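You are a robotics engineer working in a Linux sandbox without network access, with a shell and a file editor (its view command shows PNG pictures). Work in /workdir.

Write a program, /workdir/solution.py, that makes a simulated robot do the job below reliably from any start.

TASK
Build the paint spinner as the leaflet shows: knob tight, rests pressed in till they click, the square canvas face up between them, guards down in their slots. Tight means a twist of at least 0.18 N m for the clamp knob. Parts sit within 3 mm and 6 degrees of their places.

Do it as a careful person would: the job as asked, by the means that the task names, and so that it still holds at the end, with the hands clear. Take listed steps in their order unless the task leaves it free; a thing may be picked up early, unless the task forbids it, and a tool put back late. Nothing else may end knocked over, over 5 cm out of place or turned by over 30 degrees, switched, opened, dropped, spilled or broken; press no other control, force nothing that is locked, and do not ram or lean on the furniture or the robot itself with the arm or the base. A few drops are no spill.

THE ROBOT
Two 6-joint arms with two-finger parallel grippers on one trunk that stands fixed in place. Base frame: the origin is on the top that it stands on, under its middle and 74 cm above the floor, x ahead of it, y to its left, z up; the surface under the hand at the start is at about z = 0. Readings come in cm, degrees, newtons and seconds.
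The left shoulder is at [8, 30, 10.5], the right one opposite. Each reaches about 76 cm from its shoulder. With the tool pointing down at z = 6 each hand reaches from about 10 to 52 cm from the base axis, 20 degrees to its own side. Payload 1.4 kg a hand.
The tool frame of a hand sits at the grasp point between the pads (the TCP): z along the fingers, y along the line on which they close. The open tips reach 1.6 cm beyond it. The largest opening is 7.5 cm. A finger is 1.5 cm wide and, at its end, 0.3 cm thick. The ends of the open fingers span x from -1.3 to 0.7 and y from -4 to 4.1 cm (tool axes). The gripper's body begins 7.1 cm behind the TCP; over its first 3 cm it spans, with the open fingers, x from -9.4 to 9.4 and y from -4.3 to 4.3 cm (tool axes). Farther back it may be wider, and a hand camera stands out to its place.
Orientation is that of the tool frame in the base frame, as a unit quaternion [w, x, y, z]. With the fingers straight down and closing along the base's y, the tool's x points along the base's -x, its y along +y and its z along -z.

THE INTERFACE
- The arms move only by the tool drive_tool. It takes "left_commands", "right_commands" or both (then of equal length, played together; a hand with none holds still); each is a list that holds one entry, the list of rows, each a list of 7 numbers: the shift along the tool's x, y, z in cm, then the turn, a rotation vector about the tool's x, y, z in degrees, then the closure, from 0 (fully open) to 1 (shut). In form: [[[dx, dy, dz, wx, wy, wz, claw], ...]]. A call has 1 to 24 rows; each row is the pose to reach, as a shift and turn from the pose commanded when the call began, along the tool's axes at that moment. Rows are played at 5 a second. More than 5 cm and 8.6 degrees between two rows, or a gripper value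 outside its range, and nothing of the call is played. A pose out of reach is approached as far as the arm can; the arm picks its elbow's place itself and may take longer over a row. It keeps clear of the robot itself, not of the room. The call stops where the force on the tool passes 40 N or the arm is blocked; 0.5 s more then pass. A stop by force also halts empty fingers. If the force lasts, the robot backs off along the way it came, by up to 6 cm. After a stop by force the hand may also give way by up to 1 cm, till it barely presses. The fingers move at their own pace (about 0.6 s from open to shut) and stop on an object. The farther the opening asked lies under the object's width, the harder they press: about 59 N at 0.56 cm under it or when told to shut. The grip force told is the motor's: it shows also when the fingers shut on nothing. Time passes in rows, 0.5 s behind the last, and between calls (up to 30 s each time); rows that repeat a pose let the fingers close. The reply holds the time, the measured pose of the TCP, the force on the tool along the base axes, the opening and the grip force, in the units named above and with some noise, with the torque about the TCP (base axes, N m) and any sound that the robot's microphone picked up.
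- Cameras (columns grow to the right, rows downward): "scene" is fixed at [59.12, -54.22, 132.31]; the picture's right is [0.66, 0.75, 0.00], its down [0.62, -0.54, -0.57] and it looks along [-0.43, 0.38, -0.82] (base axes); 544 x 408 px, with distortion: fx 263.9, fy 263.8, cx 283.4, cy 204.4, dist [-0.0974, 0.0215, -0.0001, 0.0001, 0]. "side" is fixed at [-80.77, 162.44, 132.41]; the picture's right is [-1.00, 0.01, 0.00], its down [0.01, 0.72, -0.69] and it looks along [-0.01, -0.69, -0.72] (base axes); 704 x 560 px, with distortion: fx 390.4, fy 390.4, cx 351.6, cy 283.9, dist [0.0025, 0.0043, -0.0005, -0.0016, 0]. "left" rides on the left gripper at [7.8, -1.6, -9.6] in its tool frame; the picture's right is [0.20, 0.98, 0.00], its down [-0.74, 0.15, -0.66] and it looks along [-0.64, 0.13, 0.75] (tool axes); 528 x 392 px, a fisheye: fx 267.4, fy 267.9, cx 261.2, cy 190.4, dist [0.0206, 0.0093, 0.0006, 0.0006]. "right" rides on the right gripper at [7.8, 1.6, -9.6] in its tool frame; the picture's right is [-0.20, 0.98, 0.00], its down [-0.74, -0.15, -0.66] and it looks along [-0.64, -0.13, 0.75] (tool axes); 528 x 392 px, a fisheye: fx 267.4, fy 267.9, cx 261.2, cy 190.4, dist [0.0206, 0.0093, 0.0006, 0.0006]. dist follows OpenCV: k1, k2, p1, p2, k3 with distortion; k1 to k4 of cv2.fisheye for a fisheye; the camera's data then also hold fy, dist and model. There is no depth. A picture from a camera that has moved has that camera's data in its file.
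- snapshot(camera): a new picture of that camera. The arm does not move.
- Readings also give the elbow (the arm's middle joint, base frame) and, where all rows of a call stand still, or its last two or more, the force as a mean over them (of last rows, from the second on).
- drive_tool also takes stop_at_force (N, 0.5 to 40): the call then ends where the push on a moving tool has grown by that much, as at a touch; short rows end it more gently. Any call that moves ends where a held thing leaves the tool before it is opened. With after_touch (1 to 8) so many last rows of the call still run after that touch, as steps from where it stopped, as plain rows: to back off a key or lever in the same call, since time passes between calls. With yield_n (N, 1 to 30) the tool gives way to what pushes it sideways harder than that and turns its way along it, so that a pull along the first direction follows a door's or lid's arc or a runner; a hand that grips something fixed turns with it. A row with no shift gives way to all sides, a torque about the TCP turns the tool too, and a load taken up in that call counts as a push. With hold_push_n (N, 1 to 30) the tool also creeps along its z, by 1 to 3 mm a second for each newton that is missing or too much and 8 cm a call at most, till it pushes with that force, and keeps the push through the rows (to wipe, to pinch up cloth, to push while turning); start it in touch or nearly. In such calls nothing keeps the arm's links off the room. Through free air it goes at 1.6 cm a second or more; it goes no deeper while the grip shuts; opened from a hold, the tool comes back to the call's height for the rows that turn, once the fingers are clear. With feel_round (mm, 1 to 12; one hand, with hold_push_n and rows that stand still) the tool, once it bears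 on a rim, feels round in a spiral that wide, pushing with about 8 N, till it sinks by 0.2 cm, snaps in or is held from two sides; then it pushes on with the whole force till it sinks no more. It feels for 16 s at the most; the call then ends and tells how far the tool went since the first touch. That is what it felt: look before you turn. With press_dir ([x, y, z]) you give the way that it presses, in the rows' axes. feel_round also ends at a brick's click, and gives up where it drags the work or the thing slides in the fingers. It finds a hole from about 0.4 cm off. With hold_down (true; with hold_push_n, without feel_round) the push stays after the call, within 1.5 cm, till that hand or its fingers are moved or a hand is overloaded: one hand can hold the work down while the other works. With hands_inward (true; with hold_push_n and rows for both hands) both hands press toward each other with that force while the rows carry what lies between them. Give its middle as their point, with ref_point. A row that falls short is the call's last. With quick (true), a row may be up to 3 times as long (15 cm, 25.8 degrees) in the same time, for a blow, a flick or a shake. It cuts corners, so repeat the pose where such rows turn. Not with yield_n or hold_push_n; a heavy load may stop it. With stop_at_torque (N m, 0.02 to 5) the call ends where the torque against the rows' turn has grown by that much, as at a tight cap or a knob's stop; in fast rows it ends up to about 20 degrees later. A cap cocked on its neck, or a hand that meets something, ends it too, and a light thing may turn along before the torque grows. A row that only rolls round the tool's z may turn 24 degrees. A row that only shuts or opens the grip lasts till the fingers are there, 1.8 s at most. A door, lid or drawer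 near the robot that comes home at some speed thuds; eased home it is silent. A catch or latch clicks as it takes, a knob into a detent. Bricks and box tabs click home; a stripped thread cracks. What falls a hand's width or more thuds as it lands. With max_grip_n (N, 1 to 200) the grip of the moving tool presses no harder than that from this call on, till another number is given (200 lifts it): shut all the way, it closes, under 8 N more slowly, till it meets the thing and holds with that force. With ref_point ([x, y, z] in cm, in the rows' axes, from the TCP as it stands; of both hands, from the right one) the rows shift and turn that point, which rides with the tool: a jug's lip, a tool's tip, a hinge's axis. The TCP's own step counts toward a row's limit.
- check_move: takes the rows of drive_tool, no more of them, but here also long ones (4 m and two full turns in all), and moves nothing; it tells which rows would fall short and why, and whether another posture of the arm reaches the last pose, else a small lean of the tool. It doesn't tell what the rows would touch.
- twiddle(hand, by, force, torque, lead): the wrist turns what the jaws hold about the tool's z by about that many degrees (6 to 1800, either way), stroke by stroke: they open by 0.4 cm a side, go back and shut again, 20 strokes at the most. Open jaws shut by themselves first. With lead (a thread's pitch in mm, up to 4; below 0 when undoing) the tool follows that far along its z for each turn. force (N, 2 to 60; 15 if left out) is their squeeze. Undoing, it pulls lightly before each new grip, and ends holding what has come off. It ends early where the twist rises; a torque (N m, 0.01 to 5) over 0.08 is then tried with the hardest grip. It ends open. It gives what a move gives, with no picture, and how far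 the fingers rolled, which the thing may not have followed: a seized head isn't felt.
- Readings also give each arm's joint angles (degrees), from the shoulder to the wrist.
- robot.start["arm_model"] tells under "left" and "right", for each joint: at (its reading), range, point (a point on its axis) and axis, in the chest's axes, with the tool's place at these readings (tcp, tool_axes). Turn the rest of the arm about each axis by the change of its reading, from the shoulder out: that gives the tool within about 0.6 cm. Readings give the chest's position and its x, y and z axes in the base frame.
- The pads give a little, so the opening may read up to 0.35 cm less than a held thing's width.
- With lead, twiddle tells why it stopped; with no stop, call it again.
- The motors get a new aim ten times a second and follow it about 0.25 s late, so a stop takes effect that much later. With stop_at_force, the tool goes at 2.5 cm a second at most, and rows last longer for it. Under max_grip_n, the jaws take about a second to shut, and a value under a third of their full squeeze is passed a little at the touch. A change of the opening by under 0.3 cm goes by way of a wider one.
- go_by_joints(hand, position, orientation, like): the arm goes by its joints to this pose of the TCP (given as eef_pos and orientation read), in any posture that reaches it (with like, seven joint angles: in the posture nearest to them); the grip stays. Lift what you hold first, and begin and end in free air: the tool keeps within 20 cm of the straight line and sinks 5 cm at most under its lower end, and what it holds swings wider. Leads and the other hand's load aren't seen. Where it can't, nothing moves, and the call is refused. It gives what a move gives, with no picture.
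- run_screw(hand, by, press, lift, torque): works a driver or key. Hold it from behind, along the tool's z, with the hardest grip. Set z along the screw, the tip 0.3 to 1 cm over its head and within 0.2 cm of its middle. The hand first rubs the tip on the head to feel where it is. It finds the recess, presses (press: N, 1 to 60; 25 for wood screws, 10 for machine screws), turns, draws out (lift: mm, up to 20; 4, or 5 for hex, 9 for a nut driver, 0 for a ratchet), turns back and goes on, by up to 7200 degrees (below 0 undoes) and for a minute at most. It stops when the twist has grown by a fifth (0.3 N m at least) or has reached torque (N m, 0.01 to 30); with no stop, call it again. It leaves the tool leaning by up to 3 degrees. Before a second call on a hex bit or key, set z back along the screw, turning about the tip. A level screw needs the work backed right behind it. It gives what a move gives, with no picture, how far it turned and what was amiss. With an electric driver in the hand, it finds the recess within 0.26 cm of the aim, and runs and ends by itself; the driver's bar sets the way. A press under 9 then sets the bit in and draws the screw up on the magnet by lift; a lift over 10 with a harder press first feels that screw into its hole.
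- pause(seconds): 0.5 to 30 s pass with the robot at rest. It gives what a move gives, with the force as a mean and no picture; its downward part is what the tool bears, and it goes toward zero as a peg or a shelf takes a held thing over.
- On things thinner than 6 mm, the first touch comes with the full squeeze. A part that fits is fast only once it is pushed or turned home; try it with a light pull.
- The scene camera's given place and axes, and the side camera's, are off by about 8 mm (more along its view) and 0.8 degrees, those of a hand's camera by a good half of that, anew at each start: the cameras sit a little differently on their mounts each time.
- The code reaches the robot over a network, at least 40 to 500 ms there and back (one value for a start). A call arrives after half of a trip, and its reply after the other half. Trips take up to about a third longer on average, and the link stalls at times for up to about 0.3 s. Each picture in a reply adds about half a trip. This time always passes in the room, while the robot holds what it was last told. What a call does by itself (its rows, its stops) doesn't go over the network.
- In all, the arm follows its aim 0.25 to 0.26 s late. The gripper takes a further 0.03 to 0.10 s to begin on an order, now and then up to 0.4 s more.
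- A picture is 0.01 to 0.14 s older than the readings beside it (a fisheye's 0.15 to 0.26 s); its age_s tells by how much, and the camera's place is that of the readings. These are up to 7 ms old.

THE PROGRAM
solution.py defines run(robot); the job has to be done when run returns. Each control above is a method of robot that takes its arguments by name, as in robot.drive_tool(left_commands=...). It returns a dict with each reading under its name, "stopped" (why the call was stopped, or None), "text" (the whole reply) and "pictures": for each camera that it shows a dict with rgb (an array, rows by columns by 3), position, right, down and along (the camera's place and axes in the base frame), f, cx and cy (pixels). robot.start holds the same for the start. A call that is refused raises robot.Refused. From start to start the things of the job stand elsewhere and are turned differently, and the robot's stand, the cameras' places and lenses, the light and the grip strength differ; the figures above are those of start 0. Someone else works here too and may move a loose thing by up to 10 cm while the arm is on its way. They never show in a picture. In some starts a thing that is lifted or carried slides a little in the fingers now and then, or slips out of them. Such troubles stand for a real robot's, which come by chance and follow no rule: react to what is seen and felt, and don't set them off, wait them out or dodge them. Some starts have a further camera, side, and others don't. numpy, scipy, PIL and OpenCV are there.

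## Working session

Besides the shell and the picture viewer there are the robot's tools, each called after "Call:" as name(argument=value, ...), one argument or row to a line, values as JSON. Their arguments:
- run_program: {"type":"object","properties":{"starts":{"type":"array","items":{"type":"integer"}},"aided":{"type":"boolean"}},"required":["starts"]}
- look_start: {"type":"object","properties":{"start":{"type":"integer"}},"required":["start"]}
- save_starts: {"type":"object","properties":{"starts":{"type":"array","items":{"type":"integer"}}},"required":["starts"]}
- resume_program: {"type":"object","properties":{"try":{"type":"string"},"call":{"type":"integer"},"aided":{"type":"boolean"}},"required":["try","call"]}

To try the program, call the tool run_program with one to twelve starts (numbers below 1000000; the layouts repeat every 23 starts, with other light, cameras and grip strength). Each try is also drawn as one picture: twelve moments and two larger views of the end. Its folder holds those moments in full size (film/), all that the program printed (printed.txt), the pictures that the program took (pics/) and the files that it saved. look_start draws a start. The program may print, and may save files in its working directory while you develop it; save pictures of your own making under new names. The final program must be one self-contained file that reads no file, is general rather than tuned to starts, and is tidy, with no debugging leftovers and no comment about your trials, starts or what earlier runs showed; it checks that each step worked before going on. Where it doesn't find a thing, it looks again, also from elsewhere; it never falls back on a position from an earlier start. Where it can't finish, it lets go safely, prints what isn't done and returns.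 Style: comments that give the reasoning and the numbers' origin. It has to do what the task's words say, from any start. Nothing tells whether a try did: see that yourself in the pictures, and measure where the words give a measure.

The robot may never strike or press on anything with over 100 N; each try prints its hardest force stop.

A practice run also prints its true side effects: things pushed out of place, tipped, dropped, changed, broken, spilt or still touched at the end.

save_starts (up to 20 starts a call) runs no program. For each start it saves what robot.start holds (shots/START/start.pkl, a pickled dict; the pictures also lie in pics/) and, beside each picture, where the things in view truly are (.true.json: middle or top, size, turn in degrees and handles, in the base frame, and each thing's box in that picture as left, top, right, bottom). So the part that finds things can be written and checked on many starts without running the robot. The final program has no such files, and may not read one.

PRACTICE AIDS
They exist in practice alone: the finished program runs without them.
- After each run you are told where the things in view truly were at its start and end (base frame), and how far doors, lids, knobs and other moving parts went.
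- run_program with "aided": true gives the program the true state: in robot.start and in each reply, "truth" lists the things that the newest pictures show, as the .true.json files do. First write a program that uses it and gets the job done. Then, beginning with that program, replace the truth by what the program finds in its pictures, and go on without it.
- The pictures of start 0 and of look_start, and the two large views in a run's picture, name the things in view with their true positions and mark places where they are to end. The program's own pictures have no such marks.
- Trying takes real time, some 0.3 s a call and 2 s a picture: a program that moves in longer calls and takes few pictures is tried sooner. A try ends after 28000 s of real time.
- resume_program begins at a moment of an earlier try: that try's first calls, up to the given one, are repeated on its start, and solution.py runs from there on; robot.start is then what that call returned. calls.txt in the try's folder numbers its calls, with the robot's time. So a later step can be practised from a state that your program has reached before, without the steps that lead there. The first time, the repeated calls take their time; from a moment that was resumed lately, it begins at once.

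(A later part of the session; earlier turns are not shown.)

```bash
cd /workdir && cat dev/src/70_*.py
```

```text
# ---------------------------------------------------------------- building

CANTS = (0, -7, 7, -14, 14)


class Builder(Hands):
    """The leaflet's steps."""

    def steps(self):
        bearing, spacer = BEARING.size[2], SPACER.size[2]
        on_pin = [("lower bearing", BEARING, SEAT_Z), ("spacer", SPACER, SEAT_Z + bearing),
                  ("upper bearing", BEARING, SEAT_Z + bearing + spacer), ("hub", HUB, HUB_Z)]
        return ([(name, functools.partial(self.plan_round, kind, z, PIN_TOP), self.insert) for name, kind, z in on_pin]
                + [("black arm", self.plan_black_arm, self.insert), ("orange arm", self.plan_orange_arm, self.insert),
                   # The knob slips 6 mm over the stud before its thread takes.
                   ("knob", functools.partial(self.plan_round, KNOB, STUD_TOP - 0.6, STUD_TOP), self.screw_on)]
                + [(f"rest {n}", self.plan_rest, self.press_in) for n in (1, 2, 3, 4)]
                + [("canvas", self.plan_canvas, self.lay_canvas)]
                + [(f"guard {n}", self.plan_guard, self.insert) for n in (1, 2, 3, 4)])

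    def install(self, plan, finish):
        """One step: takes a part, puts it in and looks whether it sits right. After a mishap it begins anew."""
        troubles = ["it does not stay in its place"]
        for _ in range(10):
            hold = None
            try:
                hold = plan()
                note('==', hold.thing.name, hold.arm.hand, hold.cost, hold.taking[:3, 2], hold.taking[:3, 3], hold.opening, rel(self, hold.goal))
                is_new, hold.thing.is_built_in = not hold.thing.is_built_in, False
                self.take(hold)
                self.carry(hold)
                (finish if hold.seat.is_final else self.set_down)(hold)
                self.let_go(hold)
                self.free_helper()
                if hold.seat.is_final and self.confirm(hold) and is_new:
                    return
            except Trouble as trouble:
                note('TROUBLE', repr(trouble))
                self.recover(hold, trouble)
                troubles.append(str(trouble))
                if not hold and troubles.count(str(trouble)) > 2:
                    break
        raise Trouble(troubles[-1])

    def recover(self, hold, trouble):
        """Empties the hands, draws them back, and looks at what has become of the part."""
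        self.free_helper()
        if not hold:
            return
        arm, is_lost = hold.arm, isinstance(trouble, Lost)
        if len(arm.load) and not is_lost:
            try:
                self.put_back(hold)
            except Lost:
                is_lost = True
        arm.load, last_held = NO_LOAD, arm.tool()[:3, 3]
        with contextlib.suppress(Trouble):
            arm.grip(min(hold.opening, arm.width + 1))
            arm.retreat(3.5)
            arm.retreat(0, 5)
        hold.thing.is_sure &= isinstance(trouble, OutOfReach)
        if is_lost:
            self.look_again(np.array([hold.source[:3, 3], last_held]))
        for thing in self.loose(hold.kind):
            if norm(thing.pose[:3, 3] - hold.source[:3, 3]) < 1:
                thing.bad_grasps = hold.thing.bad_grasps + [hold.source @ hold.taking]

    def confirm(self, hold):
        """Whether the cameras find the part in its place. If they don't at once, they look from elsewhere."""
        thing = hold.thing
        thing.is_built_in = True
        views = self.look_at_base(hold.arm)
        for _ in range(3):
            self.sight_cross(views, self.arms)
            home = thing.pose
            pose, score = self.fit_built(thing, home, views, self.arms)
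            note('confirm', thing.name, score, rel(self, pose), tell(thing.kind))
            if score > 0.25 and norm((pose - home)[:3, 3]) < 0.6 and tilt(pose) < 4:
                return True
            views = [self.anchored(view) for view in self.look_closely(thing, 2)]
        self.put(thing, None)
        self.look_again(np.array([thing.middle, hold.source[:3, 3]]))
        return False

    def plan_way(self, thing, seat):
        """A hold that brings a thing into its seat. Where there is none, it is first laid on a free spot
        in front of the robot, turned about as it is to end, where either hand can take it anew."""
        # How near to itself the robot goes is known to half a cm. Asking for too much only makes it stop short.
        for cants, caution, bearable in (((0,), 0.3, 4), (CANTS, 0.3, 12), (CANTS, -0.1, 12), (CANTS, -0.5, np.inf)):
            self.left.caution = self.right.caution = caution
            hold = self.plan_hold(thing, seat, None, cants)
            if hold and hold.cost < bearable:
                break
        if not hold:
            kind, balls = thing.kind, thing.kind.balls()[:, :3]
            x, y, yaw = grid([17, 21, 25], range(-24, 13, 6), range(0, 360, 30)).T
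            places = upright(np.c_[x, y, 0 * x], yaw)
            gaps = np.min([solid.distance(place(places, balls)).min(1) for name, solid in self.solids.items()
                           if not name.startswith(("bench", "clutter", thing.name))], 0)
            askew = np.abs(wrap(yaw - heading((seat.frame @ seat.places[seat.costs.argmin()])[:3, 0]), 180))
            costs = askew / 20 * (not kind.is_round) + 3 * ramp(gaps, 6, 2)
            places = inverse(self.base) @ places[gaps > 2]
            hold = len(places) and self.plan_hold(thing, Seat(self, None, places, 1, costs[gaps > 2], False), None, CANTS)
        if not hold:
            raise Trouble(f"no hand can take the {thing.kind.name}")
        return hold

    # Bearings, spacer, hub and arms

    def plan_round(self, kind, z, top):
        return self.plan_way(self.find(kind), Seat(self, None, shift(z * UP) @ symmetries(kind), top - z))

    def plan_black_arm(self):
        """It may lie at any turn, so one is chosen at which the orange arm is easy to lay across it."""
        black, orange = self.find(BLACK_ARM), self.find(ORANGE_ARM)
        places = upright(ARM_Z * UP, np.arange(0, 360, 15))
        holds = [self.plan_hold(orange, Seat(self, None, spot @ turn(2, [90, 270]), 2)) for spot in places[:12]]
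        costs = [hold.cost if hold else 8 for hold in holds]
        return self.plan_way(black, Seat(self, None, places, STUD_TOP - ARM_Z, costs * 2))

    def plan_orange_arm(self):
        seat = Seat(self, self.built(BLACK_ARM)[0], upright(ARM_Z * UP, [90, 270]), STUD_TOP - ARM_Z - MOUTH[ORANGE_ARM])
        return self.plan_way(self.find(ORANGE_ARM), seat)

    # The knob

    @staticmethod
    def can_turn_knob(arm, q):
        is_free = room_in_joints(q) > 3
        if is_free.any():
            is_free[is_free] = arm.clearance(q[is_free], 4.4, NO_LOAD, ("hub", "black", "orange", "knob", "other arm")) > 0.7
        return is_free

    def knob_stroke(self, arm, knob, holdings):
        """The longest clockwise turn of the knob that the arm can make with any of these grips, as tool poses."""
        tools = knob @ turn(2, np.arange(355, -180, -5))[None] @ holdings[:, None]
        q = arm.joints_for(tools)
        is_free = self.can_turn_knob(arm, q)
        strokes = [(i, first, min(first + 34, run.stop)) for i, row in enumerate(is_free)
                   for (run,) in ndimage.find_objects(ndimage.label(row)[0]) for first in range(run.start, run.stop)]
        i, first, last = max(strokes, key=lambda s: s[2] - s[1] - np.ptp(q[s[0], s[1]:s[2], :5], axis=0).sum() / 40
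                             - np.abs(q[s[0], s[1]:s[2], 5]).max() / 40)
        return tools[i, first:last]

    def block_cross(self, arm, sweep):
        """The hub spins freely, so the free hand's shut fingers go down between two arms of the cross.
        It leans far out, to stay clear of the other arm in all the postures of `sweep`."""
        draw, count = self.rng.uniform, 4000
        around = draw(-180, 180, count)
        tips = place(self.base @ turn(2, around), [7, 0, ARM_Z - 0.1])
        inward = heading(self.base[:3, 3] - tips)
        tools = shift(tips) @ hand_down(draw(-180, 180, count), draw(30, 75, count), inward + draw(-50, 50, count)) @ shift(-1.5 * UP)
        series = np.stack([tools, tools @ shift(-2 * UP), tools @ shift(-5 * UP)], 1)
        q = arm.joints_for(series)
        good = np.flatnonzero(room_in_joints(q).min(1) > 3)[:400]
        gaps = arm.clearance(q[good], 0.1, ignore=["other arm"]).min(1)
        good, gaps = good[gaps > 0.6], gaps[gaps > 0.6]
        if not len(good):
            raise Trouble("the free hand cannot reach the cross")
        own, own_radii = arm.balls(q[good][:, ::2], 0.1)
        apart = np.min([arm.other.gap_to(own, own_radii, posture) for posture in sweep], (0, 2))
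        best = (np.minimum(gaps, 1.5) + np.minimum(apart, 3) - np.abs(q[good, 0] - arm.q).max(1) / 300).argmax()
        note('block', len(good), gaps[best], apart[best], q[good[best], 0])
        arm.travel(q[good[best], 2], 0.1)
        arm.is_busy = True
        arm.straight(tools[good[best]], 1.2, 2)

    def free_helper(self):
        """The hand that has kept the cross still lets go of it."""
        for arm in self.arms:
            if arm.is_busy:
                arm.is_busy = False
                if arm.width > 1:
                    arm.ease()
                    arm.grip(4.2)
                arm.retreat(4.5)

    def screw_on(self, hold):
        """Runs the knob down its 6.4 turns, stroke by stroke, and then twists it tight. Until it clamps the arms,
        only the friction of a 12 N push (8 mm too deep) keeps the hub from turning along."""
        self.insert(hold)
        arm, knob = hold.arm, upright(hold.pose[:3, 3])
        first = knob @ turn(2, -np.arange(0, 170, 5)) @ inverse(knob) @ arm.tool(arm.aim)
        first = first[:max(2, np.minimum.accumulate(self.can_turn_knob(arm, arm.joints_for(first))).sum())]
        stroke = self.knob_stroke(arm, knob, side_grasps(KNOB)[0][12:21])
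        note('stroke', len(first), len(stroke), stroke[0][:3, 2], arm.joints_for(stroke[[0, -1]]))
        self.block_cross(arm.other, arm.joints_for(np.vstack([first[::3], stroke[::3], stroke[-1:]])))
        arm.load, turned, is_down = NO_LOAD, 0, False
        while turned < 4500:
            tools = shift(-min(PITCH * turned / 360, 0.8) * UP) @ (stroke if turned else first)
            if turned:
                self.regrip_knob(arm, tools)
            rows = arm.joints_for(shift(-0.8 * UP) @ tools)
            turned += 5 * (len(tools) - 1)
            if is_down:
                # Friction puts the torque reading out by 0.1 N m, and part of the twist is lost under
                # the knob, so it is taken to 0.4 N m for the 0.18 that are asked.
                for row in rows[1:]:
                    arm.follow([row], 1, 0)
                    note(' twist', sense(arm), tell(KNOB, BLACK_ARM, HUB))
                    if abs(arm.torque[2]) > 0.4:
                        return arm.ease()
            else:
                # Near the end the strokes are slower, so that the stop does not come too late.
                stride = 3 if turned < 1900 else 2
                is_down = arm.follow(np.vstack([rows[1::stride], rows[-1]]), 0, 0, stop_at_torque=0.15, quick=True)
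            note(' turned', turned, arm.tool()[2, 3], sense(arm), tell(KNOB, BLACK_ARM, HUB))
        raise Trouble("the knob does not come tight")

    def regrip_knob(self, arm, tools):
        """Takes the push off, opens, rolls back along a stroke and shuts again."""
        if arm.is_adrift:
            arm.ease()
            arm.grip(4.4)
            arm.retreat(2.5)
        else:
            arm.follow([arm.joints_for(shift(0.8 * UP) @ arm.tool(arm.aim))] * 3, 0, [0, 0, 4.4])
        back = arm.joints_for(tools[::-1])
        back = back[np.abs(back[:, 5] - arm.aim[5]).argmin():]
        rows = np.vstack([back[1::3], back[-1], back[-1], back[-1]])
        arm.follow(rows, 0, np.r_[np.full(len(rows) - 1, 4.4), 0], quick=True, max_grip_n=30)

    def turn_cross(self, angle):
        """Turns the finished cross by its knob."""
        if not angle:
            return
        holdings = (symmetries(KNOB)[:, None] @ side_grasps(KNOB)[0][12:21]).reshape(-1, 1, 4, 4)
        arc = turn(2, np.linspace(0, angle, int(abs(angle) / 7) + 3))
        back = shift(-3 * UP)

        def knob():
            return upright([*self.built(ORANGE_ARM)[0].pose[:2, 3], KNOB_Z])

        costs = []
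        for arm in self.arms:
            start, end = knob() @ holdings, knob() @ arc[-1] @ holdings
            costs.append(self.strain(arm, np.hstack([start, start @ back]), 4.8)
                         + self.strain(arm, np.hstack([knob() @ arc[::4] @ holdings, end, end @ back]), 4.8,
                                       ("black", "orange", "rest")))
        i, j = np.unravel_index(np.argmin(costs), np.shape(costs))
        if np.isinf(costs[i][j]):
            if abs(angle) < 30:
                raise Trouble("no hand can turn the cross")
            return self.turn_cross(angle / 2) or self.turn_cross(angle / 2)
        arm = self.arms[i]
        self.grip_cross(arm, lambda: knob() @ holdings[j, 0], 15)
        arm.follow(arm.paced(arm.joints_for(knob() @ arc @ holdings[j, 0]), 2), 1)
        self.spin(angle)
        self.free_helper()

    def grip_cross(self, arm, tool, force):
        """Grips the cross at the pose that the function `tool` gives, after a last look at how it stands."""
        arm.travel(arm.joints_for(tool() @ shift(-3 * UP)), 4.8, 3, [arm.joints_for(tool())])
        arm.accept_position()
        planned = tool()
        self.sight_cross(self.look_at_base(arm), self.arms)
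        if norm((tool() - planned)[:3, 3]) > 1.5:
            raise Trouble("the cross does not stand as it did")
        arm.is_busy = True
        arm.straight(tool(), 0.7, 2)
        arm.settle(tool(), UP, 0.12, 2)
        if not 2.2 < arm.grip(0, force) < 3.4:
            raise Trouble(f"the fingers shut to {arm.width} cm on the cross")
        note('cross gripped', arm.hand, sense(arm), tell(ORANGE_ARM))

    # The rests

    def has_rest(self, pose):
        return any(norm(rest.pose[:3, 3] - pose[:3, 3]) < 2 for rest in self.built(REST))

    def steadying(self, number):
        """Tool poses that grip the cross at its hole of this number: by the rest there, or by the arm's end."""
        hole = self.holes()[number][2]
        sides = upright((0.1 if self.has_rest(hole) else -1.4) * UP, [[0], [180]])
        return (hole @ sides @ side_grasps(REST)[0][8:23]).reshape(-1, 4, 4)

    def plan_rest(self):
        """The cross spins at a touch, and the hub tips by 15 degrees on its bearings if one end is pushed down.
        So the cross is turned till one hand can hold the end opposite a free hole for the other."""
        rest, options, tried = self.find(REST), [], []
        for angle in range(-180, 180, 15):
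            self.spin(angle)
            for helper, (number, (_, _, hole)) in itertools.product(self.arms, enumerate(self.holes())):
                away = hole[:3, 0] @ unit(hole[:3, 3] - helper.foot)
                if away > 0.2 and not self.has_rest(hole):
                    tools = self.steadying(number ^ 1)[:, None]
                    costs = self.strain(helper, tools @ shift(np.outer([0, -1.5, -3], UP)), 4.8) + 3 * tools[:, 0, 2, 2]
                    cost = costs.min() - 2 * away + bool(angle) + abs(angle) / 200 + norm(rest.middle - helper.other.foot) / 8
                    options.append((cost, angle, number, costs.argmin(), helper))
            self.spin(-angle)
        for cost, angle, number, grasp, helper in sorted(options, key=lambda option: option[0]):
            if cost + 0.5 >= min([np.inf] + [option[0] for option in tried]):
                break
            self.spin(angle)
            present, helper.q, helper.is_busy = helper.q, helper.joints_for(self.steadying(number ^ 1)[grasp]), True
            hold = self.plan_hold(rest, self.rest_seat(number), [helper.other])
            helper.q, helper.is_busy = present, False
            self.spin(-angle)
            if hold:
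                tried.append((cost + hold.cost, angle, number, grasp, hold))
        if not tried:
            raise Trouble("no hand can bring a rest to the cross")
        cost, angle, number, grasp, hold = min(tried, key=lambda option: option[0])
        note('steady', len(tried), cost, angle, number, grasp)
        self.turn_cross(angle)
        self.grip_cross(hold.arm.other, lambda: self.steadying(number ^ 1)[grasp], 50)
        return self.plan_hold(rest, hold.seat, [hold.arm]) or hold

    def rest_seat(self, number):
        carrier, end, _ = self.holes()[number]
        return Seat(self, carrier, turn(2, end) @ shift([HOLE_AT, 0, KNOB_Z]) @ symmetries(REST), -MOUTH[REST])

    def bear_down(self, force):
        """Both hands push straight down with this force, at the same time."""
        rows = {}
        for arm in self.arms:
            goal = arm.aim + arm.droop + arm.pushing(-force * UP)
            rows.update(arm.rows(np.linspace(arm.command, goal, 5)[[1, 2, 3, 4, 4, 4]], [0] * 6))
        reply = self.robot.drive_tool(**rows)
        for arm in self.arms:
            arm.take_readings(reply)
            if reply["stopped"]:
                arm.forget_command()
        note('bear', force, *[(sense(arm), (arm.tool() - arm.tool(arm.aim))[:3, 3]) for arm in self.arms], tell(ORANGE_ARM, REST))

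    def press_in(self, hold):
        """Feels the peg into its hole and presses till it clicks, while the other hand balances the cross."""
        arm = hold.arm
        arm.heard_click = False
        for _ in range(4):
            self.hover(hold)
            self.slide(hold, hold.seat.depth - 0.1)
            self.bear_down(7)
            is_in = arm.heard_click or self.feel(hold) or hold.height < 0.5
            for force in (13, 19, 25):
                if is_in and not arm.heard_click:
                    self.bear_down(force)
            self.bear_down(0)
            if arm.heard_click:
                return arm.ease()
            self.slide(hold, hold.seat.depth + 2.5, 0.7)
            arm.accept_position()
        raise Trouble("the rest does not click")

    # Canvas and guards

    def plan_canvas(self):
        """The canvas is held by an edge with a nearly level hand, so the cross is turned to suit that hand."""
        canvas, options = self.find(CANVAS), []
        seat = Seat(self, self.built(ORANGE_ARM)[0], shift(CANVAS_Z * UP) @ symmetries(CANVAS), 1.2)
        for angle in range(-40, 50, 10):
            self.spin(angle)
            hold = self.plan_hold(canvas, seat)
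            options.append((hold.cost + 0.3 * bool(angle) if hold else np.inf, angle))
            self.spin(-angle)
        note('canvas', options)
        self.turn_cross(min(options)[1])
        hold = self.plan_hold(canvas, seat)
        if not hold:
            raise Trouble("no hand can take the canvas")
        return hold

    def lay_canvas(self, hold):
        """The far edge goes down between the pins first. Then the hand sinks as it opens, and the canvas lies flat."""
        arm = hold.arm
        self.hover(hold)
        self.slide(hold, -0.15)
        raised = place(hold.pose, hold.holding[:3, 3])[2] - hold.holding[2, 3] - CANVAS_Z
        arm.grip(grip_width(CANVAS) + 0.5)
        arm.straight(shift(-max(raised, 0.05) * UP) @ arm.tool(arm.aim), 0.25, 1)

    def plan_guard(self):
        """The wrists' stops leave few ways into the far slots, and guards in the stand or in other slots bar some.
        So the whole series of moves is searched, best first. A guard may go on from one slot to another,
        by another grip or the other hand."""
        self.find(GUARD)
        guards = [thing for thing in self.things if thing.kind is GUARD]
        slots = turn(2, [0, 90, 180, 270]) @ upright([SLOT_AT, 0, TRAY_Z], 90)
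        places = np.array([*self.base @ slots, *(guard.pose for guard in guards)])
        start = tuple(int(np.argmax(norm((places - guard.pose)[:, :3, 3]) < 1.5)) for guard in guards)

        def arrange(state):
            for guard, number in zip(guards, state):
                guard.is_built_in = number < 4
                self.put(guard, places[number])

        queue, seen, first = [(0, start, None)], set(), None
        while queue:
            cost, state, first = heapq.heappop(queue)
            if max(state) < 4:
                break
            if frozenset(state) not in seen:
                seen.add(frozenset(state))
                arrange(state)
                for i, slot in itertools.product(range(len(guards)), set(range(4)) - set(state)):
                    then = state[:i] + (slot,) + state[i + 1:]
                    seat = Seat(self, None, slots[slot] @ symmetries(GUARD), POST_TOP - TRAY_Z)
                    hold = frozenset(then) not in seen and self.plan_hold(guards[i], seat)
                    if hold:
                        heapq.heappush(queue, (cost + hold.cost + (3 if state[i] < 4 else -5), then, first or hold))
        arrange(start)
        note('guards', start, state, len(seen))
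        if not first:
            raise Trouble("no hand can bring a guard to a free slot")
        return first


def run(robot):
    builder = Builder(robot)
    steps = builder.steps()
    try:
        builder.survey()
        while steps:
            builder.install(*steps[0][1:])
            checkpoint('done ' + steps[0][0], builder)
            steps.pop(0)
    except (Trouble, robot.Refused) as trouble:
        print(f"Stopped: {trouble}. Not done: {', '.join(name for name, *_ in steps)}.")
    for arm in sorted(builder.arms, key=lambda arm: -arm.tool()[2, 3]):
        try:
            arm.park()
        except (Trouble, robot.Refused) as trouble:
            print(f"The {arm.hand} arm is not parked: {trouble}.")
```

```bash
cd /workdir && cat dev/harness.py dev/x/mix.py dev/n.sh; for s in 48; do sh dev/n.sh 023_start$s | cut -c1-220; done
```

```text
# ======================= development harness (not in the final program)
import pickle as _pk, time as _tm, traceback as _tb
np.set_printoptions(precision=2, suppress=True, linewidth=170)
class Rec:
    def __init__(s, robot):
        s._r = robot; s.start = robot.start; s.Refused = robot.Refused; s.log = []; s.truth = {}; s.time = 0; s.n = s.n0 = 0; s.last_truth = []; s.real = {}; s.limit = 1e9
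        s._note('start', {}, robot.start)
    def _note(s, n, k, r):
        s.time = r.get('time', s.time)
        if r.get('truth'):
            s.last_truth = r['truth']
            for t in r['truth']:
                L = s.truth.setdefault(t['name'], [])
                L[:] = [u for u in L if norm(np.subtract(u['centre'], t['centre'])) > 1.5] + [t]
        c = dict(r); c['pictures'] = {h: dict(p, rgb=cv2.imencode('.png', p['rgb'])[1]) for h, p in r.get('pictures', {}).items()}
        s.log.append((n, k, c))
    def __getattr__(s, n):
        def f(**k):
            t = _tm.time(); s.n += 1
            if s.time > s.limit: s.n -= 1; raise TimeoutError('dev time limit')
            try: r = getattr(s._r, n)(**k)
            except s._r.Refused as e:
                s.log.append((n, k, {'refused': str(e)})); raise
            s.real[n] = s.real.get(n, 0) + _tm.time() - t
            s._note(n, k, r)
            if r.get('stopped'): note('stopped:', r['stopped'][:150])
            for l in r.get('text', '').split('\n'):
                if n != 'snapshot' and not l.startswith(('time', 'left_', 'right_', 'chest', 'head', 'stopped', 'left joints', 'right joints', 'hardest', 'stops so')): note('text:', l[:300])
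            return r
        return f
REC = None
def note(*a): print('[%d %.0fs]' % (REC.n, REC.time) if REC else '', *[round(float(x), 2) if isinstance(x, (float, np.floating)) else x for x in a], file=_NOTES, flush=True)
import sys as _sys
_NOTES = _sys.stdout
class _P(_pk.Pickler):
    def persistent_id(s, o):
        if isinstance(o, Rec): return 'REC'
        if isinstance(o, Kind): return [k for k, v in globals().items() if v is o][0]
        if isinstance(o, type) and globals().get(o.__name__) is o: return o.__name__
class _U(_pk.Unpickler):
    def persistent_load(s, n): return globals()[n]
def checkpoint(label, b, *more):
    note('CHECKPOINT', label)
    if hasattr(type(REC._r), 'is_replay'): return
    keep = b.views, b.sightings; b.views, b.sightings = [], {a: [] for a in b.arms}
    _P(open('state%d.pkl' % REC.n, 'wb')).dump((REC.n, REC.truth, b, more)); b.views, b.sightings = keep
def restore(path):
    REC.n, REC.truth, b, more = _U(open('/workdir/runs/%s/state%d.pkl' % path, 'rb')).load(); REC.n0 = REC.n
    return (b, *more)
TN={'bearing':'ball bearing','spacer':'brass spacer','hub':'spinner hub','black arm':'black spinner arm','orange arm':'orange spinner arm','knob':'clamp knob','rest':'canvas rest','canvas':'square canvas','guard':'splash guard'}
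def tell(*kinds):
    if 'spinner base' not in REC.truth: return ''
    tb=REC.truth['spinner base'][-1]; B=inverse(upright([*tb['centre'][:2],0],tb['yaw']+90)); out=''
    for kind in kinds:
      for t in REC.last_truth:
        p=place(B,np.array(t['centre']))
        if t['name']==TN[kind.name] and norm(p[:2])<15: out+=' | %s %.1f,%.1f z%s y%d t%d'%(kind.name[:3],*p[:2],t['foot_top_z'][0],wrap(t['yaw']-tb['yaw']-90),t['tilt'])
    return out
def rel(b,P): return '(%.2f %.2f %.2f t%.1f y%.1f)'%(*untwist(inverse(b.base)@P)[:3],tilt(P),heading((inverse(b.base)@P)[:3,0]))
def sense(arm): return 'F%d,%d,%d M%.2f w%.2f'%(*arm.force.round(0),arm.reply[arm.hand+'_wrist_torque'][2],arm.width)
_run = run
def run(robot):
    global REC, _NOTES
    live = not hasattr(type(robot), 'is_replay')
    if live: _NOTES = open('notes.txt', 'w')
    REC = Rec(robot); t = _tm.time(); c = _tm.process_time()
    try: _run(REC)
    except Exception:
        if not live: raise
        print(_tb.format_exc().splitlines()[-1][-100:]); note(_tb.format_exc())
    note('real', round(_tm.time() - t), 'cpu', round(_tm.process_time() - c), {k: round(v) for k, v in REC.real.items()})
    if live: _pk.dump(REC.log, open('log.pkl', 'wb'))
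_LAY=[[38.9, -19.0, -84.0], [34.5, -14.0, -90.0], [35.8, -28.0, -88.0], [37.9, -5.6, -90.0], [39.9, -9.5, -92.0], [38.4, 0.1, -90.0], [39.5, -3.9, -92.0], [39.6, -20.1, -87.0], [40.1, -9.7, -92.0], [39.0, 1.2, -93.0], [39.5, 1.0, -90.0], [38.5, -27.7, -91.0], [39.7, 0.1, -93.0], [39.5, -19.0, -90.0], [38.7, -27.9, -91.0], [39.5, -9.0, -90.0], [39.5, -29.0, -90.0], [39.5, -9.0, -90.0], [39.5, -14.0, -90.0], [37.4, -12.7, -90.0], [39.0, -8.8, -89.0], [39.7, -19.1, -89.0], [38.0, -8.7, -90.0]]
def layout():
    t=[t for t in REC.start["truth"] if t["name"]=="spinner base"][0]; return int(norm(np.array(_LAY)-(t["centre"][:2]+[t["yaw"]])).argmin())
def run(robot):
    b = Builder(robot); b.survey(); checkpoint('survey', b)
    L = layout(); steps = b.steps(); note('layout', L)
    steps = {0: steps[:3], 1: steps[:2], 13: steps[:3], 4: steps[:5], 5: steps[:5], 19: steps[:4]}.get(L, steps[12:])
    REC.limit = 720
    for name, plan, fin in steps:
        b.install(plan, fin); checkpoint('done ' + name, b)
    for arm in sorted(b.arms, key=lambda arm: -arm.tool()[2, 3]): arm.park()
# n.sh run            -> overview ; n.sh run from to [grep -v pattern] -> details
f=/workdir/runs/$1/notes.txt
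if [ -z "$2" ]; then grep -E "TROUBLE|CHECKPOINT|BASE MOVED|real " $f | sed -E 's/CHECKPOINT (done )?//; s/TROUBLE //; s/[A-Za-z]*\(.(.*).\)/!\1/; s/^\[([0-9]+) [0-9]+s\]/\1/; s/ \{.*//' | cut -c1-60 | tr '\n' ';'; echo
else awk -v a=$2 -v b=$3 '{n=substr($1,2)+0; if (n>=a && n<=b) print}' $f | grep -vE "${4:-anchor}" | sed -E 's/ +/ /g; s/^\[([0-9]+) [0-9]+s\]/\1/; s/stopped in row [0-9]+ //; s/; the commanded.*//' | cut -c1-190; fi
89 survey;120 guard 1;177 !a straight move leaves the left arm's reach;233 !a straight move leaves the left arm's reach;294 real 786 cpu 95;
```

View /workdir/runs/023_start48/film.png

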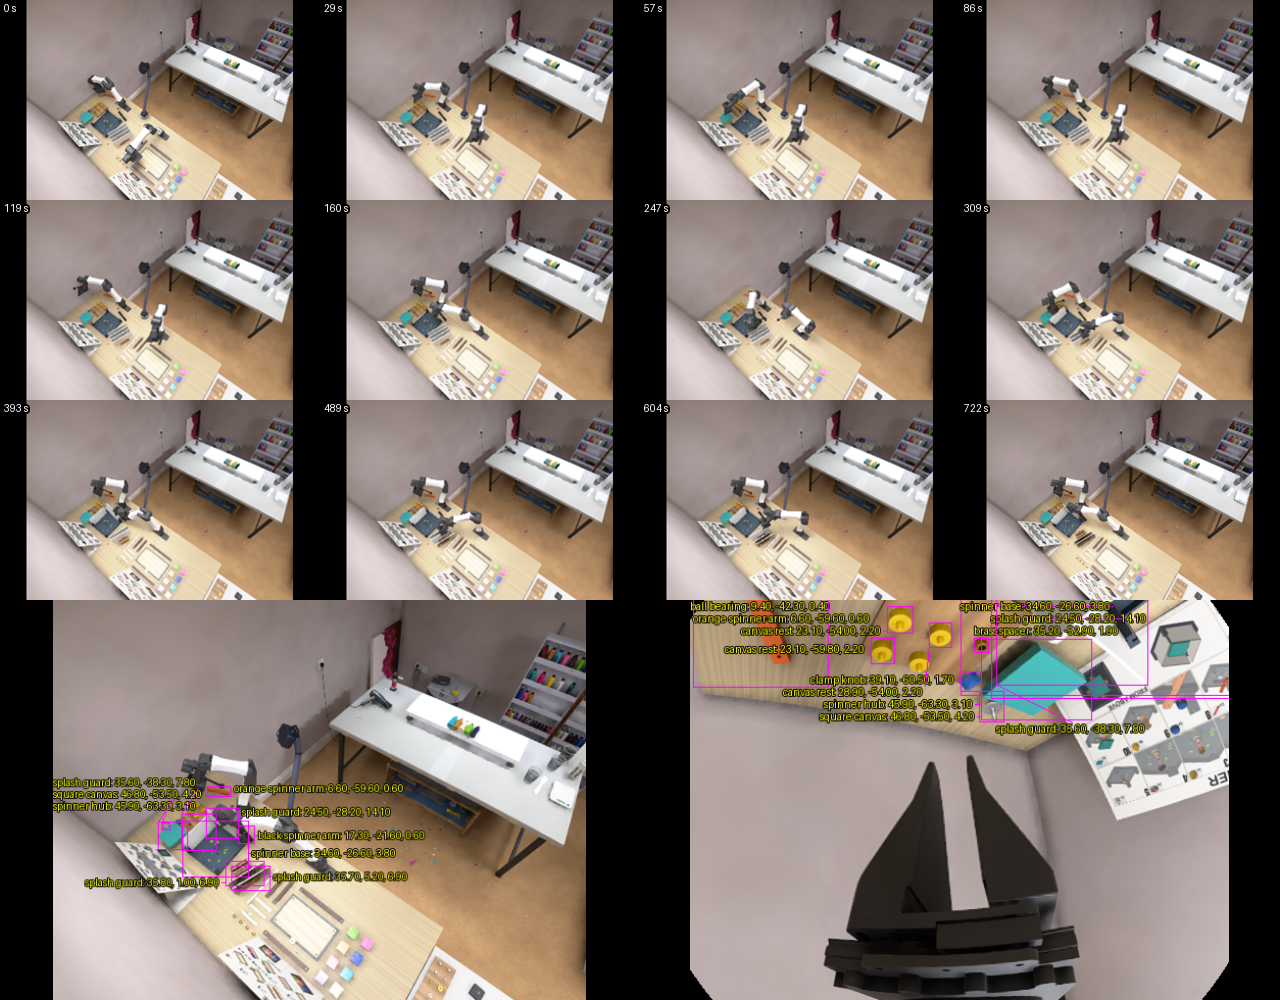

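```bash
cd /workdir; sh dev/n.sh 023_start48 88 300 | cut -c1-170
```

```text
89 guard 0.81* 0.92* 0.89* 0.87*
89 canvas 0.75* 0.12 0.16 0.14
89 board 0.60* 0.03 0.23 0.18
89 orange arm 0.95*
89 black arm 0.69* 0.23 0.13 0.28
89 hub 0.82*
89 rest 0.93* 0.92* 0.88* 0.86*
89 knob 0.98*
89 bearing 0.44 0.80* 0.71* 0.18 0.47
89 spacer 0.59 0.64 0.64 0.66 0.66 0.67* 0.15 0.23 0.18 0.37
89 CHECKPOINT survey
89 layout 2
89 guards (4, 5, 6, 7) (1, 0, 3, 2) 9
89 == guard 103 right 0.36 [ 0.31 0. -0.95] [-0.49 0. 12.09] 2.6 (-0.00 -11.80 1.30 t0.0 y-0.0)
92 sight guard 0.63 [-0.12 0.06 0.04]
94 sight guard 0.65 [-0.32 0.03 0.05]
96 sight guard 0.65 [-0.22 0.18 0.18]
98 sight guard 0.65 [-0.06 0.03 0.05]
99 gripped 0.33 [-0.08 0. 0.09 -0. -0.19 0. ]
105 held guard 0.6 [ 0.21 0.08 -0.03 -0.1 0.6 0.12] (0.14 -11.84 9.99 t0.7 y0.0) | gua 0.2,-11.9 z9.8 y0 t1
110 held guard 0.63 [ 0. 0.02 0.04 0.09 0.1 -0.08] (-0.04 -11.84 7.95 t0.1 y-0.1) | gua -0.0,-11.9 z7.9 y0 t0
112 slide 5.65 (-0.06 -11.77 6.95 t0.3 y-0.1) F2,-1,1 M-0.02 w0.33 | gua -0.0,-11.8 z6.9 y0 t0
114 held guard 0.64 [-0.01 0. 0.02 -0.06 0.06 0.06] (-0.04 -11.73 6.95 t0.3 y0.0) | gua -0.0,-11.8 z6.9 y0 t0
115 slide -0.35 (0.05 -11.76 1.31 t0.4 y0.1) F3,0,8 M-0.04 w0.33 | gua -0.0,-11.8 z1.3 y0 t0
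120 confirm guard 103 0.63 (-0.16 -11.63 1.38 t0.3 y0.0) | gua -0.0,-11.7 z1.3 y0 t0
120 CHECKPOINT done guard 1
120 guards (4, 5, 6, 3) (1, 0, 2, 3) 8
120 == guard 100 left 1.37 [ 0.81 0. -0.59] [-1.95 0. 11.79] 2.6 (-11.80 0.00 1.30 t0.0 y-90.0)
123 sight guard 0.66 [ 0.41 0.07 -0.33]
126 sight guard 0.65 [ 0.05 -0.12 0.06]
127 gripped 0.33 [ 0.04 0. -0.04 0. 0.01 0. ]
133 held guard 0.51 [-0.14 -0. -0.01 -0.44 0.65 0.06] (-11.87 0.44 9.77 t1.2 y-90.1) | gua -12.0,1.0 z9.7 y-90 t1 | gua -0.0,-11.7 z1.3 y0 t0
140 held guard 0.49 [-0.04 0.01 -0.16 0.22 -0.43 0.02] (-12.02 0.44 7.23 t0.9 y-89.9) | gua -12.1,1.0 z7.2 y-90 t1 | gua -0.0,-11.7 z1.3 y0 t0
146 slide 5.65 (-11.72 -0.23 7.54 t1.0 y-89.8) F2,-4,5 M-0.02 w0.33 | gua -12.1,0.6 z7.3 y-90 t1 | gua -0.0,-11.7 z1.3 y0 t0
148 held guard 0.54 [-0.45 -0.02 -0.08 -0. 1.72 0.35] (-12.06 0.11 7.55 t0.8 y-89.8) | gua -12.1,0.6 z7.3 y-90 t1 | gua -0.0,-11.7 z1.3 y0 t0
149 stopped: (left hand): it sank and bears again, or is held from two sides
149 text: the left tool went since the first touch: [0.17, -0.71, -0.68]
149 felt -0.57 F1,-4,6 M0.05 w0.33 | gua -11.9,0.2 z6.0 y-89 t4 | gua -0.0,-11.7 z1.3 y0 t0
150 slide -0.35 (-10.78 -4.98 6.92 t13.7 y-91.2) F0,0,7 M-0.04 w0.33 | gua -11.2,-2.5 z5.2 y-91 t8 | gua 0.1,-11.8 z1.3 y0 t0
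151 stopped: (left hand): it sank and bears again, or is held from two sides
151 text: the left tool went since the first touch: [-0.09, 0.57, -0.88]
151 felt -0.46 F-1,1,6 M-0.04 w0.33 | gua -11.2,-2.5 z3.5 y-92 t14 | gua 0.2,-11.8 z1.3 y0 t0
153 slide -0.35 (-11.11 -3.31 6.15 t25.9 y-94.4) F1,-9,2 M-0.02 w0.33 | gua -11.8,0.0 z1.6 y-95 t24 | gua 0.2,-11.8 z1.3 y0 t0
154 text: the left tool went since the first touch: [-0.92, -0.04, -0.43]
154 felt -0.16 F-1,-3,7 M0.04 w0.33 | gua -12.4,0.0 z1.2 y-94 t26 | gua 0.1,-11.7 z1.3 y0 t0
155 slide 8.2 (-12.02 0.11 9.19 t28.9 y-93.8) F2,-8,-1 M-0.06 w0.33 | gua -13.1,2.9 z3.5 y-97 t36 | gua 0.1,-11.7 z1.3 y0 t0
157 held guard 0.22 [ 0.77 0.02 0.13 0.38 -4.91 -0.28] (-11.88 -0.54 9.71 t33.9 y-94.8) | gua -13.1,2.9 z3.5 y-96 t36 | gua 0.1,-11.7 z1.3 y0 t0
164 held guard 0.52 [ 0.4 -0.02 -0.15 -0.07 -1.91 0.19] (-11.76 -0.21 7.44 t0.9 y-89.5) | gua -11.7,0.2 z7.3 y-89 t1 | gua 0.1,-11.7 z1.3 y0 t0
170 slide 5.65 (-11.84 0.08 7.19 t0.3 y-89.9) F1,-2,-1 M-0.03 w0.33 | gua -11.8,0.6 z6.5 y-90 t3 | gua 0.1,-11.7 z1.3 y0 t0
172 held guard 0.58 [-0.45 0.01 0.04 -0.14 3. 0.15] (-11.85 0.56 7.17 t3.3 y-89.8) | gua -11.8,0.5 z6.6 y-90 t3 | gua 0.1,-11.7 z1.3 y0 t0
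173 slide -0.35 (-11.45 -3.07 3.86 t2.8 y-89.7) F1,-6,7 M0.07 w0.33 | gua -11.8,-0.5 z1.3 y-89 t18 | gua 0.1,-11.7 z1.3 y0 t0
174 text: the left tool went since the first touch: [-0.36, 0.28, 0.12]
174 felt 0.07 F0,-2,7 M0.19 w0.33 | gua -12.0,-0.2 z1.4 y-89 t18 | gua 0.1,-11.7 z1.3 y0 t0
175 slide 8.2 (-12.34 1.54 9.20 t1.2 y-91.1) F0,-1,-3 M0.06 w0.33 | gua -12.8,4.0 z5.9 y-90 t21 | gua 0.1,-11.7 z1.3 y0 t0
177 held guard 0.38 [ 0.32 -0.11 -0.26 -0.19 -2.88 1.07] (-12.57 1.04 9.09 t3.7 y-90.0) | gua -12.8,4.0 z5.9 y-90 t21 | gua 0.1,-11.7 z1.3 y0 t0
177 TROUBLE Trouble("a straight move leaves the left arm's reach")
185 stopped: (left hand): the force on the tool changed by as much as was asked
185 slide -0.25 (5.11 30.06 2.38 t13.2 y-17.5) F-1,1,0 M0.03 w0.33 | gua 0.1,-11.7 z1.3 y0 t0
191 guards (4, 5, 3, 7) (2, 0, 3, 1) 8
191 == guard 101 left 1.44 [ 0.81 0. -0.59] [-1.95 0. 11.79] 2.6 (-11.80 0.00 1.30 t0.0 y-90.0)
193 sight guard 0.66 [ 0.63 0. -0.21]
197 sight guard 0.65 [ 0.46 -0.15 -0.03]
200 sight guard 0.64 [-0.31 0.14 0. ]
202 sight guard 0.65 [-0.01 -0.23 0.06]
203 gripped 0.33 [ 0.11 0. 0.03 -0. -0.24 -0. ]
209 held guard 0.57 [ 0.02 -0.03 -0.05 -0.14 -0.16 0.26] (-11.84 0.48 9.95 t0.3 y-90.1) | gua -11.9,0.9 z9.8 y-90 t1 | gua 0.1,-11.7 z1.3 y0 t0
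216 held guard 0.55 [-0.07 -0.01 0.06 -0.1 0.43 0.03] (-11.84 -0.11 8.11 t0.5 y-89.9) | gua -11.9,0.4 z8.0 y-90 t1 | gua 0.1,-11.7 z1.3 y0 t0
222 slide 5.65 (-11.88 -0.12 7.37 t0.7 y-89.6) F1,-3,6 M-0.04 w0.33 | gua -11.9,0.7 z7.3 y-89 t1 | gua 0.1,-11.7 z1.3 y0 t0
224 held guard 0.54 [-0.28 -0.01 0.01 -0.01 1.19 0.07] (-11.88 0.15 7.47 t0.7 y-89.3) | gua -11.9,0.7 z7.3 y-89 t1 | gua 0.1,-11.7 z1.3 y0 t0
225 stopped: (left hand): it sank and bears again, or is held from two sides
225 text: the left tool went since the first touch: [0.02, -0.56, -0.5]
225 felt -0.45 F2,-4,6 M0.02 w0.33 | gua -11.9,0.3 z6.3 y-89 t4 | gua 0.1,-11.7 z1.3 y0 t0
226 stopped: (left hand): the force on the tool changed by as much as was asked
226 slide -0.35 (-11.18 -2.56 6.48 t7.2 y-89.2) F-2,4,0 M0.06 w0.33 | gua -11.7,0.1 z4.8 y-89 t8 | gua 0.1,-11.7 z1.3 y0 t0
227 stopped: (left hand): it sank and bears again, or is held from two sides
227 text: the left tool went since the first touch: [0.28, -0.38, -0.64]
227 felt -0.91 F-1,3,7 M0.06 w0.33 | gua -11.4,0.1 z3.4 y-89 t12 | gua 0.1,-11.7 z1.3 y0 t0
228 stopped: (left hand): the force on the tool changed by as much as was asked
228 slide -0.35 (-11.09 -2.57 6.50 t7.3 y-90.4) F-2,5,-3 M0.03 w0.33 | gua -11.5,0.0 z4.8 y-90 t8 | gua 0.1,-11.7 z1.3 y0 t0
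229 stopped: (left hand): it sank and bears again, or is held from two sides
229 text: the left tool went since the first touch: [-0.01, -0.3, -0.82]
229 felt -1.16 F-1,3,6 M0.05 w0.33 | gua -11.5,0.2 z3.0 y-89 t14 | gua 0.1,-11.7 z1.3 y0 t0
230 stopped: (left hand): the force on the tool changed by as much as was asked
230 slide -0.35 (-10.98 -2.52 6.38 t7.6 y-89.8) F-2,5,-2 M-0.04 w0.33 | gua -11.5,0.1 z4.6 y-89 t10 | gua 0.1,-11.7 z1.3 y0 t0
231 slide 8.2 (-12.52 1.62 7.42 t3.5 y-90.2) F2,-5,1 M-0.04 w0.33 | gua -12.8,3.7 z4.9 y-89 t13 | gua 0.1,-11.7 z1.3 y0 t0
233 held guard 0.41 [ 0.32 -0.18 -0.16 -0.48 -6.38 1.45] (-12.65 1.32 7.17 t8.6 y-89.0) | gua -12.8,3.7 z4.9 y-89 t13 | gua 0.1,-11.7 z1.3 y0 t0
233 TROUBLE Trouble("a straight move leaves the left arm's reach")
241 stopped: (left hand): the force on the tool changed by as much as was asked
241 slide -0.25 (4.19 26.53 3.44 t11.6 y-16.5) F0,-2,-4 M-0.01 w0.33 | gua 0.1,-11.7 z1.3 y0 t0
247 guards (4, 3, 6, 7) (2, 3, 0, 1) 7
247 == guard 102 left 1.51 [ 0.81 0. -0.59] [-1.95 0. 11.79] 2.6 (-11.80 0.00 1.30 t0.0 y-90.0)
249 sight guard 0.65 [0.24 0.06 0.07]
251 sight guard 0.63 [ 0.42 0.13 -0.17]
253 sight guard 0.61 [-0.17 0.02 -0.08]
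254 gripped 0.33 [-0.1 0. 0.15 0. -0.18 -0. ]
259 held guard 0.46 [-0.03 0.01 -0.1 0. -0.35 -0.02] (-11.96 0.59 9.52 t0.9 y-90.1) | gua -12.0,0.3 z9.4 y-90 t2 | gua 0.1,-11.7 z1.3 y0 t0
266 held guard 0.55 [-0.13 -0.02 0.17 -0.13 0.72 0.01] (-11.88 0.12 8.27 t0.3 y-90.3) | gua -11.9,-0.1 z8.2 y-90 t0 | gua 0.1,-11.7 z1.3 y0 t0
272 slide 5.65 (-11.80 0.01 7.15 t0.2 y-89.9) F1,-1,6 M0.00 w0.33 | gua -11.8,-0.2 z7.2 y-89 t0 | gua 0.1,-11.7 z1.3 y0 t0
274 held guard 0.52 [-0.09 0. 0.04 -0.03 0.83 -0.14] (-11.74 0.05 7.28 t1.1 y-89.9) | gua -11.8,-0.2 z7.2 y-89 t0 | gua 0.1,-11.7 z1.3 y0 t0
275 stopped: (left hand): it sank and bears again, or is held from two sides
275 text: the left tool went since the first touch: [-0.16, 0.01, -6.0]
275 felt -5.85 F0,3,6 M-0.05 w0.33 | gua -11.8,-0.2 z1.3 y-90 t2 | gua 0.1,-11.8 z1.3 y0 t0
276 slide -0.35 (-11.38 -0.81 2.24 t6.0 y-89.8) F3,-7,0 M-0.14 w0.33 | gua -11.8,0.0 z1.6 y-90 t3 | gua 0.1,-11.8 z1.3 y0 t0
277 stopped: (left hand): it sank and bears again, or is held from two sides
277 text: the left tool went since the first touch: [0.04, -0.45, -0.64]
277 felt -0.69 F0,1,5 M-0.19 w0.33 | gua -11.8,-0.2 z1.3 y-90 t2 | gua 0.1,-11.8 z1.3 y0 t0
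278 stopped: (left hand): the force on the tool changed by as much as was asked
278 slide -0.35 (-11.71 -1.23 2.11 t9.7 y-89.9) F0,4,-3 M-0.30 w0.33 | gua -11.8,0.0 z1.3 y-90 t3 | gua 0.2,-11.7 z1.3 y1 t0
279 text: the left tool went since the first touch: [-0.13, 0.61, -0.34]
279 felt -0.55 F1,-2,6 M-0.37 w0.33 | gua -11.7,0.1 z1.3 y-90 t1 | gua 0.2,-11.7 z1.3 y0 t0
280 slide -0.35 (-11.35 -0.37 2.14 t12.9 y-89.1) F3,-12,1 M-0.64 w0.37 | gua -11.8,0.1 z1.4 y-90 t2 | gua 0.2,-11.7 z1.3 y0 t0
281 slide 8.2 (-10.38 1.64 8.26 t8.1 y-86.0) F0,-1,-3 M-0.02 w0.33 | gua -10.8,0.5 z7.7 y-85 t4 | gua 0.1,-11.8 z1.3 y0 t0
283 held guard 0.4 [-0.92 0.06 0.4 -0.37 5.04 -0.15] (-10.54 2.53 8.60 t4.0 y-85.9) | gua -10.8,0.5 z7.7 y-85 t4 | gua 0.1,-11.8 z1.3 y0 t0
290 held guard 0.52 [-0.18 -0.02 -0.15 0.01 0.89 0.79] (-11.55 0.04 8.05 t1.5 y-88.7) | gua -10.3,-1.1 z7.5 y-90 t3 | gua 0.2,-11.7 z1.3 y0 t2
294 Traceback (most recent call last):
294 real 786 cpu 95 {'drive_tool': 434, 'snapshot': 76}
```

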